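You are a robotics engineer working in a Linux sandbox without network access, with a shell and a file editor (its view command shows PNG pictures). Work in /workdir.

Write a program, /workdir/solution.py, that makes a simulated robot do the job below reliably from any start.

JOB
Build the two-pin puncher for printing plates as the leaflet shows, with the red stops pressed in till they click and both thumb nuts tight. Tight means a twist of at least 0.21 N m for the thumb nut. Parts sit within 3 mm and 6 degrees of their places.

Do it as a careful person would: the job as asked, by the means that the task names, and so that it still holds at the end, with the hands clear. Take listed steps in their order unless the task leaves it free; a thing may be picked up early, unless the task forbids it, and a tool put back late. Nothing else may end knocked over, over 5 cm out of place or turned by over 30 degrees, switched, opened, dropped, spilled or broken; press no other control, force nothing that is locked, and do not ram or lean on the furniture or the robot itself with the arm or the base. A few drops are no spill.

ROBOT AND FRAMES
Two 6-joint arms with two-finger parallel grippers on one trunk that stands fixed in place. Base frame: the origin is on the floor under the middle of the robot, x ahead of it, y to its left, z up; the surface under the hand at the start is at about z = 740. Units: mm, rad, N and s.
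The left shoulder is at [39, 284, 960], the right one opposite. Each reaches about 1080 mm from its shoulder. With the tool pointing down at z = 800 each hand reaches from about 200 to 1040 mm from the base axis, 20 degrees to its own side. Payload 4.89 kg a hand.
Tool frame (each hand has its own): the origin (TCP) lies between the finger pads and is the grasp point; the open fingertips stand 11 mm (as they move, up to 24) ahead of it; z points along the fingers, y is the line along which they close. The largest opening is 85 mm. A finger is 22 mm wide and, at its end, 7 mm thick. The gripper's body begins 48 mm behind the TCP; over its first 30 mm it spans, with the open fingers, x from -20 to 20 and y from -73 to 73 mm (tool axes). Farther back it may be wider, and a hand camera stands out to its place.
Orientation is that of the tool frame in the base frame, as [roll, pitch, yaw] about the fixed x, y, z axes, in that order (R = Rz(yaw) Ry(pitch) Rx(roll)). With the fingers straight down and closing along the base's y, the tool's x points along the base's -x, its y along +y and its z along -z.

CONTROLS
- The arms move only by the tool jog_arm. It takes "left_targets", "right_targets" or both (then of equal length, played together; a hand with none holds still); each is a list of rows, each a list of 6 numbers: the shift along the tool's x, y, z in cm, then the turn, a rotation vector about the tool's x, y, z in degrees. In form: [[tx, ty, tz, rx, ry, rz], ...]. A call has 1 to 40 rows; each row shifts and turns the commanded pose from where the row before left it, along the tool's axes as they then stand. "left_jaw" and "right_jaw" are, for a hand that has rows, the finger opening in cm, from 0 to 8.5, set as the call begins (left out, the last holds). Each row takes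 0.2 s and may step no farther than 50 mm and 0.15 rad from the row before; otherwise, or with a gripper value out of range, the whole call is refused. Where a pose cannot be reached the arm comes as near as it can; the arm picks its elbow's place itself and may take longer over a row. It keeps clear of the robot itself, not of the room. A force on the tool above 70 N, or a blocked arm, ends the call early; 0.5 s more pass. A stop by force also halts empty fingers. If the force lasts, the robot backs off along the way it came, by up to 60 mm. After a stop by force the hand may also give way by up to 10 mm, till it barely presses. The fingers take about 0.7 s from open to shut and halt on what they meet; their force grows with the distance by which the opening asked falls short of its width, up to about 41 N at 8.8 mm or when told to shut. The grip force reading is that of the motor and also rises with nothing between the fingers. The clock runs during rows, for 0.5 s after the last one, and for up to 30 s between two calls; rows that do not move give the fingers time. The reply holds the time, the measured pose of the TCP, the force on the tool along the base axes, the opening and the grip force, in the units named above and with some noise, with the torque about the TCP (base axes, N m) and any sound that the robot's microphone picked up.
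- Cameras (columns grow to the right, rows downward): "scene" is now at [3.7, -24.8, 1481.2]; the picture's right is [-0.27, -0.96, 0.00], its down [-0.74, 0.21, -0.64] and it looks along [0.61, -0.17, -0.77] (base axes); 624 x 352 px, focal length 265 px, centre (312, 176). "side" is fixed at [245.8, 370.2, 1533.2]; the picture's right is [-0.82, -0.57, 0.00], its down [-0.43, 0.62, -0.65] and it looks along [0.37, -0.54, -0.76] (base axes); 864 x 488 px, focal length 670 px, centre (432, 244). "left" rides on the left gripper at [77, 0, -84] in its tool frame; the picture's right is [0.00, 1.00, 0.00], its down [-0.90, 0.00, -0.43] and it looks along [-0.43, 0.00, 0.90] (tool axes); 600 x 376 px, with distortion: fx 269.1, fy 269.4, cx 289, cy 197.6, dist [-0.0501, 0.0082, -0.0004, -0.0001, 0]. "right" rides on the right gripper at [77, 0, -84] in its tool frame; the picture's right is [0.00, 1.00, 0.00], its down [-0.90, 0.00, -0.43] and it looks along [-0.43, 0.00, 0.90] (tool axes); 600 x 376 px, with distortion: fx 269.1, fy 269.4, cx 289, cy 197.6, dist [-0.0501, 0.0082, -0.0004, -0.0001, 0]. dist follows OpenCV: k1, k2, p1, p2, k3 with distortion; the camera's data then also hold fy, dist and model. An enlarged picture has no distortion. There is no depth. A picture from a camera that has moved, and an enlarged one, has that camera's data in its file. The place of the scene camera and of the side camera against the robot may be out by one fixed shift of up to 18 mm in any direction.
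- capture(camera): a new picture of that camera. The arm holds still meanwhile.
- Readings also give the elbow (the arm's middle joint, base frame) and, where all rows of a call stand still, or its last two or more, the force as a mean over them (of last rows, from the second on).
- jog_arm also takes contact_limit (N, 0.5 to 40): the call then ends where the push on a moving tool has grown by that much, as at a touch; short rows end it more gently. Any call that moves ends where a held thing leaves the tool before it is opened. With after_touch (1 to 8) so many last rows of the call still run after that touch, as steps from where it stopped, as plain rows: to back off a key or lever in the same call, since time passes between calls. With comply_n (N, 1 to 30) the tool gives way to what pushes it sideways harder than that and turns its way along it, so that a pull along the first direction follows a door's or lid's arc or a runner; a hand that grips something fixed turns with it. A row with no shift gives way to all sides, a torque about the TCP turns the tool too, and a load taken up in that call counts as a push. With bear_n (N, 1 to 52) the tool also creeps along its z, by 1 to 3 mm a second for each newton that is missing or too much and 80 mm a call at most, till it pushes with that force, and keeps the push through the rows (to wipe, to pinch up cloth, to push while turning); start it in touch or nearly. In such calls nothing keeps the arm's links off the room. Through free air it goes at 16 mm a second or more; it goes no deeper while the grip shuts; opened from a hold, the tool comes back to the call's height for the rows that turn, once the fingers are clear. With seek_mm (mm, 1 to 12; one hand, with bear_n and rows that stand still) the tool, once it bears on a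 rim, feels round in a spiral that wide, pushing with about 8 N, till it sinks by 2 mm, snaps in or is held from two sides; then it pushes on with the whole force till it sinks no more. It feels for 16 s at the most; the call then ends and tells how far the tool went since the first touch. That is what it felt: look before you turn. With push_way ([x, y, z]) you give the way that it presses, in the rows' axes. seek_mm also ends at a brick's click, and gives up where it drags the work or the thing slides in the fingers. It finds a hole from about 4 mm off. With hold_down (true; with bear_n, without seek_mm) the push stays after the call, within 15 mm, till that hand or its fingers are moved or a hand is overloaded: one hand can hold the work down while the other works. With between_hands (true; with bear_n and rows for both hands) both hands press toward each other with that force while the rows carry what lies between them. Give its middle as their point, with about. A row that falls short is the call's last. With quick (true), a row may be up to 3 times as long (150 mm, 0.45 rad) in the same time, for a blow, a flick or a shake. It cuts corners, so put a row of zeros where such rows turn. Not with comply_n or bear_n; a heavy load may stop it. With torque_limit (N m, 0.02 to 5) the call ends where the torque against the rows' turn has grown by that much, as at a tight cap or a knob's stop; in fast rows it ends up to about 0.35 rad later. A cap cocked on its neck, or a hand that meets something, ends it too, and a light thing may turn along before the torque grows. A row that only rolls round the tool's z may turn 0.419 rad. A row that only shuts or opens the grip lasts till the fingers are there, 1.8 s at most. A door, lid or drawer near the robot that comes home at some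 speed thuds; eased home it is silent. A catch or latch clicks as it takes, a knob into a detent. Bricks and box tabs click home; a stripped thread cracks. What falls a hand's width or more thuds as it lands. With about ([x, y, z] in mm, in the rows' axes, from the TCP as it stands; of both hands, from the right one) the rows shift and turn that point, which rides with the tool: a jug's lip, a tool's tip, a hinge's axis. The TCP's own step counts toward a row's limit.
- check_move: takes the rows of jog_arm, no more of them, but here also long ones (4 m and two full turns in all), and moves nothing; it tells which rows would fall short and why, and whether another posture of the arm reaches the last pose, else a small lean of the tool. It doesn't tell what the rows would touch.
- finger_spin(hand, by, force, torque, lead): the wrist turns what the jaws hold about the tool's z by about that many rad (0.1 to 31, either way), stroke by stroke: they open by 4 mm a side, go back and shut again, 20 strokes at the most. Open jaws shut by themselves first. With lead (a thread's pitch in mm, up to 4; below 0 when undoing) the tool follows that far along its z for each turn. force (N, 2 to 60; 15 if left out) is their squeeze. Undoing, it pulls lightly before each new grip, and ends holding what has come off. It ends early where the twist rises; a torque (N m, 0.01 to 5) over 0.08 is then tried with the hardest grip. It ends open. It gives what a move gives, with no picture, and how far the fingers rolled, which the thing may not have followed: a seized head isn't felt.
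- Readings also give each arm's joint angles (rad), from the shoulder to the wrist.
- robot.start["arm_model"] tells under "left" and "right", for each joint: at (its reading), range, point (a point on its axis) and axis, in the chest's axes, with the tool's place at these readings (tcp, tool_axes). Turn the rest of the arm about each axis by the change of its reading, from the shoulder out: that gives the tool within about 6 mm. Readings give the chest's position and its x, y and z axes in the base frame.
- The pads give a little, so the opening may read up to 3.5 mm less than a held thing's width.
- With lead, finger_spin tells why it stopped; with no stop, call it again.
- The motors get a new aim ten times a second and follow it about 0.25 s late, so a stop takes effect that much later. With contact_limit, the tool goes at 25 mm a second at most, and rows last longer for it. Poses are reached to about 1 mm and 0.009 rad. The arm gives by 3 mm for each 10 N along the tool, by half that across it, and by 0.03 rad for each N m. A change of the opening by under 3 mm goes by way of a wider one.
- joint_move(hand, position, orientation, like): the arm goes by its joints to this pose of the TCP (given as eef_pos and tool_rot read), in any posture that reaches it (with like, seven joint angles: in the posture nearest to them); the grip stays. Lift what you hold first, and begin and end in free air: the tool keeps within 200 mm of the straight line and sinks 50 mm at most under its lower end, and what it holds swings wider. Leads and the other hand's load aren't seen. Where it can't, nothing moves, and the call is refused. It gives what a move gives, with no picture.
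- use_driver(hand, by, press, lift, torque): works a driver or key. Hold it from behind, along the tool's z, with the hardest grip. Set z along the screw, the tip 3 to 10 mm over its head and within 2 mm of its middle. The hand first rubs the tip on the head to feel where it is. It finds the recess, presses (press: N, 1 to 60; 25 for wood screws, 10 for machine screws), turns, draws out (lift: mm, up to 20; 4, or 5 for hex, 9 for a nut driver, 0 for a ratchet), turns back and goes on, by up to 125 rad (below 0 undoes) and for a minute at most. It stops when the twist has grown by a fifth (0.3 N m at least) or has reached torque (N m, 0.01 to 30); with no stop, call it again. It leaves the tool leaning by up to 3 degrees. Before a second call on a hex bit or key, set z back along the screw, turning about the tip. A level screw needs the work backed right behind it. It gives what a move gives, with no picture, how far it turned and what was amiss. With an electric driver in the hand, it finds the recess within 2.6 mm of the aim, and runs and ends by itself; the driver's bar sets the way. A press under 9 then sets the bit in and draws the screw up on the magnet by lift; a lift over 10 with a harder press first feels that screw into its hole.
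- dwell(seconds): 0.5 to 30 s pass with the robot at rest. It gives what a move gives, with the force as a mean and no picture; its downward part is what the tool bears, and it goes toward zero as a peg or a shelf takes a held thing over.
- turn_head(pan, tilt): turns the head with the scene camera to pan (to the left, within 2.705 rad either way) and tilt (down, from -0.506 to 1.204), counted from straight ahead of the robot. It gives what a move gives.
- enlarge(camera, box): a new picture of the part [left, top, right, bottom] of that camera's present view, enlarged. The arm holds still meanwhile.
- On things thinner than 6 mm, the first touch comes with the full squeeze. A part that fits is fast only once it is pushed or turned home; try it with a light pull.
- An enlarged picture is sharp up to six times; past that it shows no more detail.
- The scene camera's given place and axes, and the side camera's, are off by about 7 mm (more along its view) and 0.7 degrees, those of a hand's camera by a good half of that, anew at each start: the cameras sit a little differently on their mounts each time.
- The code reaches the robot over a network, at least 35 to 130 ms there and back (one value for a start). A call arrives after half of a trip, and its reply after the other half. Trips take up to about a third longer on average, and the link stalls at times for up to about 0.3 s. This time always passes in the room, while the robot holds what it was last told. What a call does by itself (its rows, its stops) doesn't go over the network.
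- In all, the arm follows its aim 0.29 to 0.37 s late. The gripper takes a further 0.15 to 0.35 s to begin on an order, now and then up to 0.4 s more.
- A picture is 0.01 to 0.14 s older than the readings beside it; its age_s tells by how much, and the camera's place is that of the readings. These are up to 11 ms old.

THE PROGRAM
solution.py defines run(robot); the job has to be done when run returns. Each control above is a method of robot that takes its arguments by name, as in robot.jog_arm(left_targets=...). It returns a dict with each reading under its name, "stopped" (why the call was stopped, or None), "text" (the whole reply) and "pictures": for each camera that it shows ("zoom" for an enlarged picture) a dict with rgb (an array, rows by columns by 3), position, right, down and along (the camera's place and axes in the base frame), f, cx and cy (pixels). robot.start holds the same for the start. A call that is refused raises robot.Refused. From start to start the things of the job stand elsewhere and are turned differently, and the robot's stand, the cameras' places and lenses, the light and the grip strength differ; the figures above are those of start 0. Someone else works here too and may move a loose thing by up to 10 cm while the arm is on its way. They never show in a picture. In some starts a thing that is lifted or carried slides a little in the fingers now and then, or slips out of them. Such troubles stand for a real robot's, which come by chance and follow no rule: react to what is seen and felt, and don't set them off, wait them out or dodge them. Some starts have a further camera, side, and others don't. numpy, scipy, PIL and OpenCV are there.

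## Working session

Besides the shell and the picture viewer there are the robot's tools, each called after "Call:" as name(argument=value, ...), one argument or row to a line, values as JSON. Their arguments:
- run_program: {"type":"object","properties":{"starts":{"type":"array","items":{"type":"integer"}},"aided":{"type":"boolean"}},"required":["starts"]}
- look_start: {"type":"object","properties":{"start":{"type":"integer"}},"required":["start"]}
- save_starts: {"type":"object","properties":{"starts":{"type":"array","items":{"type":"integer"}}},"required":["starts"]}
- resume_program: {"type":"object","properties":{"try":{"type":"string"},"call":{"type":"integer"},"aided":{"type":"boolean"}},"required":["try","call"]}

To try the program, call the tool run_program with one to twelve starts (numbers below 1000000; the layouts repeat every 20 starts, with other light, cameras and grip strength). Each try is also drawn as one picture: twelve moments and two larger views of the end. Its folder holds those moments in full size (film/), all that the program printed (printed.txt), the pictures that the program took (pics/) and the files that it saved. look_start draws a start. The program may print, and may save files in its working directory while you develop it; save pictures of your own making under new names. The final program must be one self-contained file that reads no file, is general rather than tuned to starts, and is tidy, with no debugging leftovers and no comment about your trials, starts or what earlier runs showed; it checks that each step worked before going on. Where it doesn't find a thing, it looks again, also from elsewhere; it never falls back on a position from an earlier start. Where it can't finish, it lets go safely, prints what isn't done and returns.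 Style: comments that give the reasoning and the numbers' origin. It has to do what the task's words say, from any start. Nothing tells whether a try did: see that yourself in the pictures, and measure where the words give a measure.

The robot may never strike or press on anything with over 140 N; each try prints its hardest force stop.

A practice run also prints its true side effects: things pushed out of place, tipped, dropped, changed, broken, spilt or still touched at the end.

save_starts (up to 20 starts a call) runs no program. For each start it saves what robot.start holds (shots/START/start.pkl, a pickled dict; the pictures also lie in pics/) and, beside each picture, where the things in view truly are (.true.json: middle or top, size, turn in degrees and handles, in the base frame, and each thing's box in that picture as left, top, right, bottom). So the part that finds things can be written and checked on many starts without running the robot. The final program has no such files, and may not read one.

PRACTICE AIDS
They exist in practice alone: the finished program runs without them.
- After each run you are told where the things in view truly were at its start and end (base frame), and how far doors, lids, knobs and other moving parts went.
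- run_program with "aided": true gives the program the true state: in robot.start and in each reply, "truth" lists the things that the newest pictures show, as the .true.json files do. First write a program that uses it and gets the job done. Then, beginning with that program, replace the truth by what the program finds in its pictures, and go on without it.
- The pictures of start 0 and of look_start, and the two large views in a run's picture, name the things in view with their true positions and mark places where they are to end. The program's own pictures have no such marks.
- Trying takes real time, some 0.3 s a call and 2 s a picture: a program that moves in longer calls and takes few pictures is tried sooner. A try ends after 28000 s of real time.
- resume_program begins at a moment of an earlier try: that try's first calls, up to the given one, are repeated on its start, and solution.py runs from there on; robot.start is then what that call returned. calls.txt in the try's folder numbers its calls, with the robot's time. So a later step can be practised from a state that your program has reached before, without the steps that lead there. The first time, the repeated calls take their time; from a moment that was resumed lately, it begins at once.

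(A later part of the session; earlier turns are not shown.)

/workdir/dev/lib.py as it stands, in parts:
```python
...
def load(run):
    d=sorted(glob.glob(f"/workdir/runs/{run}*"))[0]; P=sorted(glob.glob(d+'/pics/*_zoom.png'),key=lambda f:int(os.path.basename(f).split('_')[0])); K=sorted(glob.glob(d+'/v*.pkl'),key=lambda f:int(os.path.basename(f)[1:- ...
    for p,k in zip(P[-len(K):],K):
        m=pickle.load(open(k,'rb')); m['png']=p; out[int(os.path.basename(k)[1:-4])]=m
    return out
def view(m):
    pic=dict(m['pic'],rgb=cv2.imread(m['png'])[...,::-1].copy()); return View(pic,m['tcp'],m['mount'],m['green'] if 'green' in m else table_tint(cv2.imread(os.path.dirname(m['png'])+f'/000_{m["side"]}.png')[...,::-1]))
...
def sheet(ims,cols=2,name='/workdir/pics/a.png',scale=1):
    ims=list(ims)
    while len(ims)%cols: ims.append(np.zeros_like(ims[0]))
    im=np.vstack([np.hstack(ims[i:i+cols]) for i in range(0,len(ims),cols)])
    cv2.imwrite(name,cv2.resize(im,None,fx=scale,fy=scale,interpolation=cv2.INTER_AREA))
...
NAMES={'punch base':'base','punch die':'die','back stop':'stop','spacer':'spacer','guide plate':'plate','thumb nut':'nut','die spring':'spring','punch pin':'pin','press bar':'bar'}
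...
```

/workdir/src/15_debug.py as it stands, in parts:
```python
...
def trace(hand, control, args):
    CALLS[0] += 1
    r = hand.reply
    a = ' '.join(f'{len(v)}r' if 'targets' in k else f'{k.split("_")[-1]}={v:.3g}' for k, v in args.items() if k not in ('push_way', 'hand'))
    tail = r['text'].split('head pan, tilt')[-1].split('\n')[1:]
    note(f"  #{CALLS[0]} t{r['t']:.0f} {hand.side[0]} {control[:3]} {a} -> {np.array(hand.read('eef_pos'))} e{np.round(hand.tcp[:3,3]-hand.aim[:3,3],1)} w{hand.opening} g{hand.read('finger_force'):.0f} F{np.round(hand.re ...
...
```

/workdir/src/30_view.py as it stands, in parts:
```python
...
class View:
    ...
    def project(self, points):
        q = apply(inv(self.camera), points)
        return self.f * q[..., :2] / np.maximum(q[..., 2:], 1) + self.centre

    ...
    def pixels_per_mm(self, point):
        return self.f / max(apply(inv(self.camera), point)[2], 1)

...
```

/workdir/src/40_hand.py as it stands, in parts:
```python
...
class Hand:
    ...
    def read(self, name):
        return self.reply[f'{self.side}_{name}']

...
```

Call:
run_program(
  starts=[0,2,3,9,10,16],
  aided=true,
)

```text
start 0: the program ran to its end; ended at 494 s after 324 calls; force stops 0; side effects: none; picture: runs/019_start0/film.png
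truly, at the start (base frame, mm): punch base middle [532.0, -128.0, 770.0], turned 15.0 degrees; guide plate middle [767.0, -148.0, 746.0], turned -98.0 degrees; punch die middle [731.0, 43.0, 750.0], turned -180.0 degrees; spacer middle [659.0, 28.0, 747.0], turned -75.0 degrees; die spring middle [726.0, -311.0, 752.0], turned -140.0 degrees; punch pin middle [615.0, 44.0, 766.0], turned -152.0 degrees; punch die middle [628.0, 161.0, 750.0], turned -68.0 degrees; spacer middle [716.0, -2.0, 747.0], turned -149.0 degrees; die spring middle [619.0, -289.0, 752.0], turned -77.0 degrees; punch pin middle [660.0, -20.0, 766.0], turned 144.0 degrees; press bar middle [667.0, -424.0, 760.0], turned -154.0 degrees; back stop middle [794.0, 159.0, 780.0], turned 89.0 degrees; thumb nut middle [641.0, -245.0, 747.0], turned -177.0 degrees; back stop middle [794.0, 119.0, 780.0], turned 89.0 degrees; thumb nut middle [856.0, -395.0, 747.0], turned 153.0 degrees; red roller middle [680.0, 310.0, 767.0], turned 0.0 degrees
truly, at the end (base frame, mm): punch base middle [532.0, -128.0, 770.0], turned 15.0 degrees; guide plate middle [708.0, -143.0, 746.0], turned -70.0 degrees; punch die middle [567.0, -88.0, 770.0], turned 150.0 degrees; spacer middle [620.0, -1.0, 747.0], turned -89.0 degrees; die spring middle [764.0, -383.0, 752.0], turned -155.0 degrees; punch pin middle [570.0, -10.0, 748.0], turned 158.0 degrees; punch die middle [482.0, -61.0, 750.0], turned 170.0 degrees; spacer middle [489.0, -111.0, 767.0], turned -162.0 degrees; die spring middle [589.0, -207.0, 748.0], turned -37.0 degrees; punch pin middle [594.0, 35.0, 748.0], turned -165.0 degrees; press bar middle [605.0, -292.0, 760.0], turned -75.0 degrees; back stop middle [606.0, 49.0, 750.0], turned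 45.0 degrees; thumb nut middle [489.0, -164.0, 767.0], turned 178.0 degrees; back stop middle [636.0, -9.0, 747.0], turned 139.0 degrees; thumb nut middle [804.0, -396.0, 747.0], turned 159.0 degrees; knurled knob middle [603.0, 505.0, 849.0], turned -90.0 degrees
truly, parts that move: brown box left lid wing turns from 90 (shut) to 0 (open) degrees: 0 at the start, 0 to 0 on the way, 0 at the end; brown box lid flap turns from 90 (shut) to 0 (open) degrees: 0 at the start, 0 to 0 on the way, 0 at the end

start 2: the program ran to its end; ended at 497 s after 321 calls; force stops 0; side effects: none; picture: runs/019_start2/film.png
truly, at the start (base frame, mm): punch base middle [496.0, -40.0, 770.0], turned -137.0 degrees; guide plate middle [670.0, -130.0, 746.0], turned -88.0 degrees; punch die middle [646.0, 224.0, 750.0], turned 121.0 degrees; spacer middle [405.0, 118.0, 747.0], turned 106.0 degrees; die spring middle [541.0, -358.0, 752.0], turned -129.0 degrees; punch pin middle [784.0, 135.0, 766.0], turned -149.0 degrees; punch die middle [645.0, 141.0, 750.0], turned 128.0 degrees; spacer middle [735.0, 4.0, 747.0], turned -126.0 degrees; die spring middle [748.0, -106.0, 752.0], turned 145.0 degrees; punch pin middle [604.0, 143.0, 766.0], turned 39.0 degrees; press bar middle [440.0, -360.0, 760.0], turned 108.0 degrees; back stop middle [712.0, 176.0, 780.0], turned 85.0 degrees; thumb nut middle [585.0, -201.0, 747.0], turned 118.0 degrees; back stop middle [709.0, 136.0, 780.0], turned 85.0 degrees; thumb nut middle [527.0, -196.0, 747.0], turned 31.0 degrees; red roller middle [630.0, 310.0, 767.0], turned 0.0 degrees
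truly, at the end (base frame, mm): punch base middle [496.0, -40.0, 770.0], turned -137.0 degrees; guide plate middle [603.0, -93.0, 746.0], turned -122.0 degrees; punch die middle [541.0, 113.0, 750.0], turned 25.0 degrees; spacer middle [527.0, 72.0, 747.0], turned 145.0 degrees; die spring middle [510.0, -219.0, 748.0], turned 36.0 degrees; punch pin middle [505.0, 59.0, 748.0], turned -15.0 degrees; punch die middle [677.0, 117.0, 750.0], turned -95.0 degrees; spacer middle [777.0, -73.0, 747.0], turned -114.0 degrees; die spring middle [547.0, -74.0, 752.0], turned 173.0 degrees; punch pin middle [592.0, 87.0, 748.0], turned -23.0 degrees; press bar middle [479.0, -104.0, 780.0], turned 54.0 degrees; back stop middle [632.0, 160.0, 747.0], turned 73.0 degrees; thumb nut middle [428.0, -175.0, 747.0], turned 13.0 degrees; back stop middle [667.0, 40.0, 750.0], turned -33.0 degrees; thumb nut middle [525.0, -197.0, 747.0], turned 36.0 degrees; knurled knob middle [553.0, 505.0, 849.0], turned -90.0 degrees
truly, parts that move: brown box left lid wing turns from 90 (shut) to 0 (open) degrees: 0 at the start, 0 to 0 on the way, 0 at the end; brown box lid flap turns from 90 (shut) to 0 (open) degrees: 0 at the start, 0 to 0 on the way, 0 at the end

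start 3: the program ran to its end; ended at 478 s after 316 calls; force stops 0; side effects: none; picture: runs/019_start3/film.png
truly, at the start (base frame, mm): punch base middle [620.0, -40.0, 770.0], turned -90.0 degrees; guide plate middle [789.0, -10.0, 746.0], turned 92.0 degrees; punch die middle [669.0, 226.0, 750.0], turned 173.0 degrees; spacer middle [600.0, 203.0, 747.0], turned 41.0 degrees; die spring middle [506.0, -56.0, 752.0], turned 179.0 degrees; punch pin middle [415.0, 177.0, 766.0], turned 162.0 degrees; punch die middle [645.0, 121.0, 750.0], turned -12.0 degrees; spacer middle [682.0, 267.0, 747.0], turned 151.0 degrees; die spring middle [532.0, -182.0, 752.0], turned 96.0 degrees; punch pin middle [701.0, 6.0, 766.0], turned 136.0 degrees; press bar middle [806.0, -315.0, 760.0], turned 81.0 degrees; back stop middle [770.0, 259.0, 780.0], turned 96.0 degrees; thumb nut middle [724.0, -249.0, 747.0], turned -157.0 degrees; back stop middle [774.0, 219.0, 780.0], turned 96.0 degrees; thumb nut middle [608.0, -224.0, 747.0], turned 144.0 degrees; red roller middle [680.0, 360.0, 767.0], turned 0.0 degrees
truly, at the end (base frame, mm): punch base middle [620.0, -40.0, 770.0], turned -90.0 degrees; guide plate middle [690.0, -30.0, 764.0], turned -167.0 degrees; punch die middle [654.0, 178.0, 750.0], turned 163.0 degrees; spacer middle [587.0, 219.0, 747.0], turned -2.0 degrees; die spring middle [539.0, -33.0, 752.0], turned -167.0 degrees; punch pin middle [479.0, 113.0, 748.0], turned -140.0 degrees; punch die middle [637.0, 97.0, 750.0], turned -20.0 degrees; spacer middle [664.0, 121.0, 747.0], turned 120.0 degrees; die spring middle [492.0, -221.0, 752.0], turned 92.0 degrees; punch pin middle [637.0, -81.0, 767.0], turned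 -147.0 degrees; press bar middle [704.0, -212.0, 757.0], turned 83.0 degrees; back stop middle [471.0, 146.0, 747.0], turned 23.0 degrees; thumb nut middle [697.0, -178.0, 747.0], turned 24.0 degrees; back stop middle [703.0, 183.0, 747.0], turned -8.0 degrees; thumb nut middle [627.0, -106.0, 767.0], turned 144.0 degrees; punch leaflet middle [974.0, -32.0, 873.0], turned -89.0 degrees
truly, parts that move: brown box left lid wing turns from 90 (shut) to 0 (open) degrees: 0 at the start, 0 to 0 on the way, 0 at the end; brown box lid flap turns from 90 (shut) to 0 (open) degrees: 0 at the start, 0 to 0 on the way, 0 at the end

start 9: the program ran to its end; ended at 450 s after 285 calls; force stops 0; side effects: none; picture: runs/019_start9/film.png
truly, at the start (base frame, mm): punch base middle [620.0, -140.0, 770.0], turned -90.0 degrees; guide plate middle [769.0, -196.0, 746.0], turned -119.0 degrees; punch die middle [797.0, 22.0, 750.0], turned -33.0 degrees; spacer middle [509.0, -75.0, 747.0], turned -106.0 degrees; die spring middle [733.0, -50.0, 752.0], turned 102.0 degrees; punch pin middle [530.0, 91.0, 766.0], turned -142.0 degrees; punch die middle [625.0, 140.0, 750.0], turned -75.0 degrees; spacer middle [478.0, 6.0, 747.0], turned -177.0 degrees; die spring middle [628.0, -470.0, 752.0], turned 71.0 degrees; punch pin middle [769.0, 85.0, 766.0], turned -19.0 degrees; press bar middle [718.0, -529.0, 760.0], turned 98.0 degrees; back stop middle [706.0, 178.0, 780.0], turned 90.0 degrees; thumb nut middle [575.0, -444.0, 747.0], turned -147.0 degrees; back stop middle [706.0, 138.0, 780.0], turned 90.0 degrees; thumb nut middle [500.0, -154.0, 747.0], turned -9.0 degrees; red roller middle [680.0, 260.0, 767.0], turned 0.0 degrees
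truly, at the end (base frame, mm): punch base middle [620.0, -140.0, 770.0], turned -90.0 degrees; guide plate middle [750.0, -187.0, 746.0], turned -99.0 degrees; punch die middle [740.0, 12.0, 750.0], turned 127.0 degrees; spacer middle [508.0, -33.0, 747.0], turned -137.0 degrees; die spring middle [667.0, -73.0, 772.0], turned 115.0 degrees; punch pin middle [486.0, 30.0, 748.0], turned -54.0 degrees; punch die middle [582.0, 79.0, 750.0], turned -74.0 degrees; spacer middle [465.0, 32.0, 747.0], turned 178.0 degrees; die spring middle [611.0, -174.0, 772.0], turned 86.0 degrees; punch pin middle [672.0, 2.0, 748.0], turned -112.0 degrees; press bar middle [674.0, -296.0, 757.0], turned 52.0 degrees; back stop middle [692.0, 148.0, 788.0], turned 92.0 degrees; thumb nut middle [618.0, -295.0, 747.0], turned -147.0 degrees; back stop middle [664.0, -69.0, 791.0], turned 102.0 degrees; thumb nut middle [496.0, -67.0, 747.0], turned -59.0 degrees; pin block middle [706.0, 118.0, 759.0], turned -90.0 degrees
truly, parts that move: brown box left lid wing turns from 90 (shut) to 0 (open) degrees: 0 at the start, 0 to 0 on the way, 0 at the end; brown box lid flap turns from 90 (shut) to 0 (open) degrees: 0 at the start, 0 to 0 on the way, 0 at the end; brown box right lid wing turns from 90 (shut) to 0 (open) degrees: 0 at the start, 0 to 0 on the way, 0 at the end

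start 10: the program ran to its end; ended at 548 s after 358 calls; force stops 0; side effects: none; picture: runs/019_start10/film.png
truly, at the start (base frame, mm): punch base middle [570.0, -90.0, 770.0], turned -90.0 degrees; guide plate middle [722.0, -125.0, 746.0], turned -84.0 degrees; punch die middle [445.0, -192.0, 750.0], turned 142.0 degrees; spacer middle [411.0, 70.0, 747.0], turned -47.0 degrees; die spring middle [442.0, -129.0, 752.0], turned 129.0 degrees; punch pin middle [760.0, 239.0, 766.0], turned -26.0 degrees; punch die middle [503.0, 67.0, 750.0], turned 152.0 degrees; spacer middle [651.0, -84.0, 747.0], turned 0.0 degrees; die spring middle [561.0, -338.0, 752.0], turned 3.0 degrees; punch pin middle [788.0, -100.0, 766.0], turned -20.0 degrees; press bar middle [639.0, -474.0, 760.0], turned -33.0 degrees; back stop middle [707.0, 147.0, 780.0], turned 76.0 degrees; thumb nut middle [464.0, -37.0, 747.0], turned 171.0 degrees; back stop middle [698.0, 108.0, 780.0], turned 76.0 degrees; thumb nut middle [378.0, -179.0, 747.0], turned 110.0 degrees; pin block middle [693.0, 89.0, 759.0], turned -104.0 degrees
truly, at the end (base frame, mm): punch base middle [570.0, -90.0, 770.0], turned -90.0 degrees; guide plate middle [481.0, -88.0, 768.0], turned -91.0 degrees; punch die middle [522.0, -87.0, 770.0], turned 152.0 degrees; spacer middle [481.0, 28.0, 748.0], turned -109.0 degrees; die spring middle [488.0, -132.0, 752.0], turned 110.0 degrees; punch pin middle [681.0, 179.0, 748.0], turned -13.0 degrees; punch die middle [475.0, 90.0, 750.0], turned -67.0 degrees; spacer middle [490.0, -2.0, 747.0], turned 8.0 degrees; die spring middle [559.0, -208.0, 772.0], turned 0.0 degrees; punch pin middle [674.0, -37.0, 748.0], turned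 0.0 degrees; press bar middle [628.0, -409.0, 760.0], turned -37.0 degrees; back stop middle [611.0, -44.0, 770.0], turned 123.0 degrees; thumb nut middle [545.0, -7.0, 767.0], turned -173.0 degrees; back stop middle [634.0, 7.0, 747.0], turned -161.0 degrees; thumb nut middle [496.0, -68.0, 747.0], turned -135.0 degrees; pin block middle [693.0, 89.0, 759.0], turned -104.0 degrees
truly, parts that move: brown box left lid wing turns from 90 (shut) to 0 (open) degrees: 0 at the start, 0 to 0 on the way, 0 at the end; brown box lid flap turns from 90 (shut) to 0 (open) degrees: 0 at the start, 0 to 0 on the way, 0 at the end; brown box right lid wing turns from 90 (shut) to 0 (open) degrees: 0 at the start, 0 to 0 on the way, 0 at the end

start 16: the program ran to its end; ended at 507 s after 342 calls; force stops 0; side effects: none; picture: runs/019_start16/film.png
truly, at the start (base frame, mm): punch base middle [434.0, -172.0, 770.0], turned 25.0 degrees; guide plate middle [679.0, -108.0, 746.0], turned -87.0 degrees; punch die middle [707.0, 61.0, 750.0], turned -68.0 degrees; spacer middle [394.0, 131.0, 747.0], turned 29.0 degrees; die spring middle [569.0, -373.0, 752.0], turned -57.0 degrees; punch pin middle [650.0, 234.0, 766.0], turned 171.0 degrees; punch die middle [616.0, -98.0, 750.0], turned -103.0 degrees; spacer middle [482.0, 189.0, 747.0], turned -10.0 degrees; die spring middle [619.0, -423.0, 752.0], turned -177.0 degrees; punch pin middle [708.0, 119.0, 766.0], turned 83.0 degrees; press bar middle [507.0, -373.0, 760.0], turned -89.0 degrees; back stop middle [779.0, 221.0, 780.0], turned 107.0 degrees; thumb nut middle [510.0, 59.0, 747.0], turned 81.0 degrees; back stop middle [791.0, 183.0, 780.0], turned 107.0 degrees; thumb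 nut middle [705.0, -293.0, 747.0], turned 78.0 degrees; red roller middle [630.0, 310.0, 767.0], turned 0.0 degrees
truly, at the end (base frame, mm): punch base middle [434.0, -172.0, 770.0], turned 25.0 degrees; guide plate middle [614.0, -115.0, 755.0], turned -58.0 degrees; punch die middle [476.0, -22.0, 750.0], turned -71.0 degrees; spacer middle [360.0, 46.0, 750.0], turned -68.0 degrees; die spring middle [557.0, -340.0, 752.0], turned -37.0 degrees; punch pin middle [613.0, 166.0, 748.0], turned 168.0 degrees; punch die middle [474.0, -167.0, 770.0], turned -87.0 degrees; spacer middle [494.0, 25.0, 747.0], turned -22.0 degrees; die spring middle [506.0, -256.0, 765.0], turned 159.0 degrees; punch pin middle [562.0, -34.0, 748.0], turned 132.0 degrees; press bar middle [478.0, -308.0, 760.0], turned -114.0 degrees; back stop middle [710.0, 106.0, 750.0], turned -81.0 degrees; thumb nut middle [520.0, -9.0, 747.0], turned -126.0 degrees; back stop middle [641.0, -79.0, 747.0], turned -2.0 degrees; thumb nut middle [480.0, -233.0, 747.0], turned 68.0 degrees; punch leaflet middle [913.0, -164.0, 873.0], turned -92.0 degrees
truly, parts that move: brown box lid flap turns from 90 (shut) to 0 (open) degrees: 0 at the start, 0 to 0 on the way, 0 at the end
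```

```bash
cd /workdir && python3 - <<'E'
import json,glob,collections
S=collections.defaultdict(list)
for d in sorted(glob.glob('runs/019*')):
    for t in json.load(open(d+'/end.json')):
        S[t['name']].append(f"{t['tilt']}" + (f"@{t['foot_top_z'][0]-740:.0f}" if t['foot_top_z'][0]>741.5 else ''))
for k,v in S.items(): print(k,' '.join(v))
E
grep -h TROUBLE runs/019*/trace.txt; grep -h DROP runs/019*/trace.txt | awk -F'[][,]' '{print $4-740}' | sort -n | tr '\n' ' '
```

```text
punch base 0 0 0 0 0 0
guide plate 0 4@14 4 0 9 0
punch die 0@20 90 0@20 180 90 0@20 90 90 90 0 90 0
spacer 0 0@20 179 180 90 0 0 0 0 0 0 0
die spring 0 90 1 0@20 0 0@13 90 0 0 0 0@20 0@20
punch pin 91 91 91 91 91 90 91 90 91 81@14 91 91
press bar 0 0 0 0@20 73 73
back stop 180 91 0@20 91 180 91 91 180 91 91 0@38 91@41
thumb nut 0@20 0 0@20 180 180 0 180 0 180 0@20 0 0
TROUBLE the spring is not where it was seen
TROUBLE the fingers met something at the thumb nut
TROUBLE the spacer is not where it was seen
TROUBLE the spring is not where it was seen
TROUBLE the spacer is not where it was seen
TROUBLE the die is not where it was seen
TROUBLE the spacer is not where it was seen
TROUBLE the spacer is not where it was seen
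28 28 31 35 36 41 42 44 45 45 45 45 46 53 54 55 57 57 59 60 64 66 68 68 70 71 76 76 77 80 80 80 80 80 80 80 80 80 80 80 80 81 81 81 81 82 82 82 82 82 82 83 83 83 83 83 84 93 98 145 145 220 220 220 315 315 315 315 315 315 315 315 315 315 315 315 
```

```bash
cd /workdir && grep -h DROP runs/019*/trace.txt | awk -F'[][,]' '$4>880{print $1,$4-740}' | tr '\n' ';'; grep -B14 "DROP.*1055" runs/019_start3/trace.txt | grep -E "=====|route|DROP" | cut -c1-150; cat > dev/f1.py <<'E'
exec(open('/workdir/dev/lib.py').read())
import re
def closes(s):
    M=load(f'019_start{s}'); out=[]
    for l in open(f'/workdir/runs/019_start{s}/trace.txt'):
        m=re.match(r'SEE (\d+) (.*) (\[.*\])',l)
        if m: out.append((NAMES[m[2]],eval(m[3]),M[int(m[1])]))
    return out
if __name__=='__main__' and len(sys.argv)>1:
    ims=[]
    for s in sys.argv[1].split(','):
        for k,c,m in closes(s)[::2]:
            v=view(m); u=v.project(np.array(c)); r=int(v.pixels_per_mm(np.array(c))*(45 if k not in('plate','bar') else 125))
            im=cv2.getRectSubPix(v.rgb[...,::-1].copy(),(2*r,2*r),tuple(u)); im=cv2.resize(im,(200,200),interpolation=cv2.INTER_AREA); ims.append(im)
    sheet(ims,7)
E
python3 dev/f1.py 0,3,9,16
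```

```text
DROP red stop  145;DROP red stop  315;DROP pin  315;DROP red stop  315;DROP red stop  315;DROP red stop  315;DROP red stop  315;DROP pin  220;DROP red stop  315;DROP red stop  315;DROP die  145;DROP red stop  315;DROP red stop  315;DROP guide plate  315;DROP pin  220;DROP red stop  315;DROP red stop  220;  route 4982
DROP red stop [706.0, 109.0, 1055.0] [-149.0, 86.0, 315.0]
  route 3030
DROP red stop [742.0, 156.0, 1055.0] [-196.0, 122.0, 315.0]
  route 1041
DROP guide plate [691.0, -29.0, 1055.0] [-11.0, 71.0, 315.0]
```

View /workdir/pics/a.png

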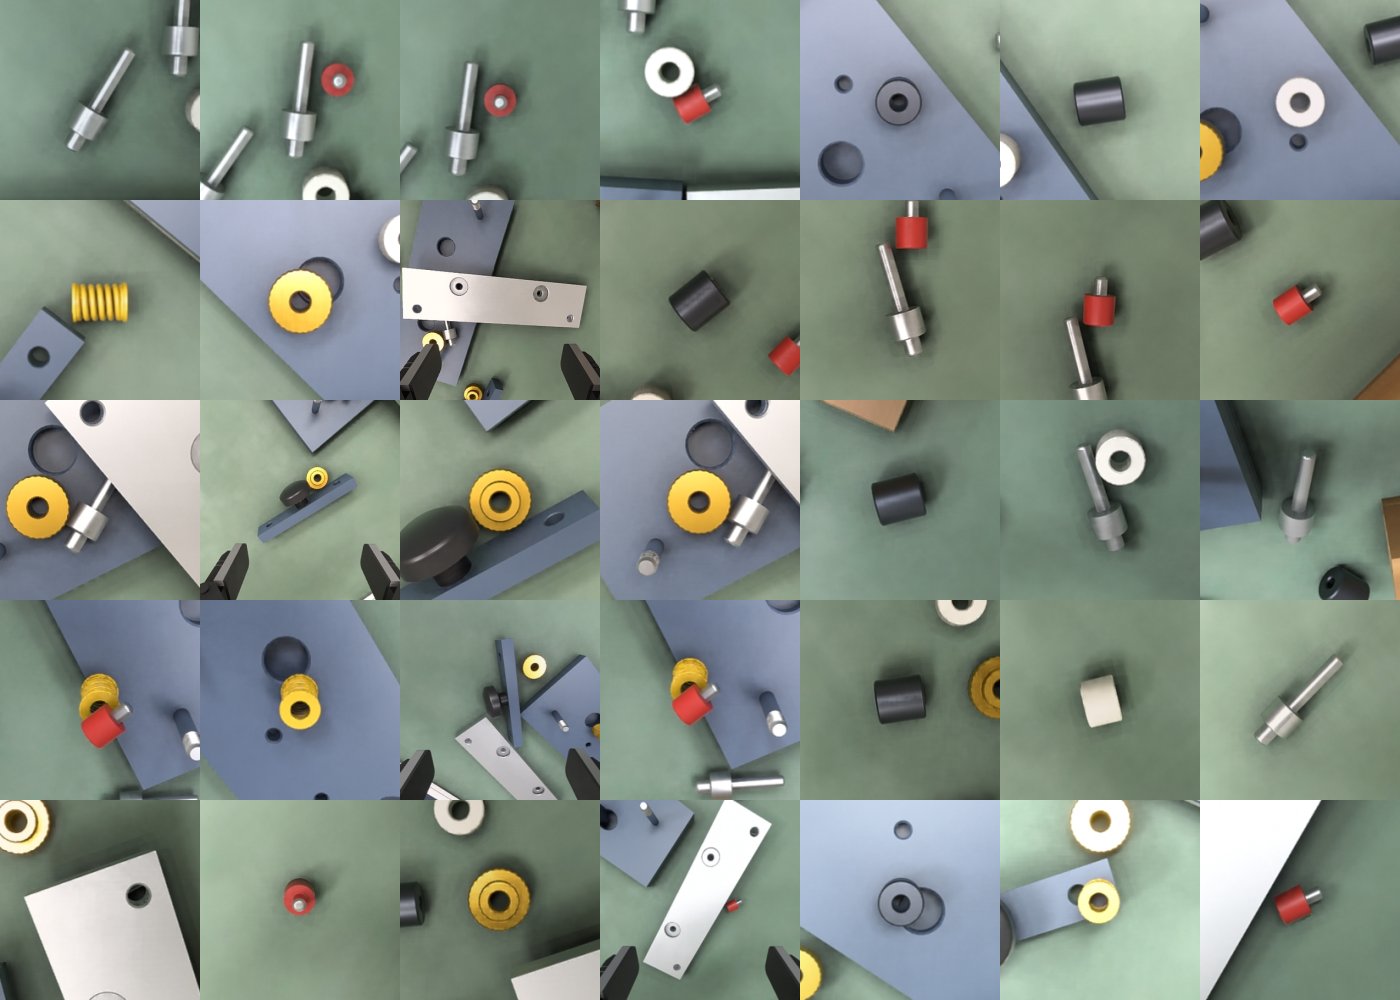

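```bash
cd /workdir
python3 - <<'E'
exec(open('/workdir/dev/f1.py').read().split("if __name__")[0])
ims=[]
for s in (0,2,3,9,10,16):
    E={tuple(t['centre']):t for t in json.load(open(f'runs/019_start{s}/end.json'))}
    for k,c,m in closes(s):
        t=E[tuple(c)]['tilt']
        if (k in('die','spacer') and t>170) or (k=='die' and t==0 and s==0) or (k=='spring' and t==90 and s==2) or (k=='nut' and t>170 and s==3) or (k=='stop' and t>170 and s==0):
            v=view(m); u=v.project(np.array(c)); r=int(v.pixels_per_mm(np.array(c))*18)
            im=cv2.getRectSubPix(v.rgb[...,::-1].copy(),(2*r,2*r),tuple(u)); im=cv2.resize((255*(im/255)**.6).astype(np.uint8),(230,230),interpolation=cv2.INTER_CUBIC); cv2.putText(im,f'{k} {t}',(2,15),0,.5,(255,255,255)); ims.append(im)
sheet(ims,5)
E
```

```text
(no output)
```

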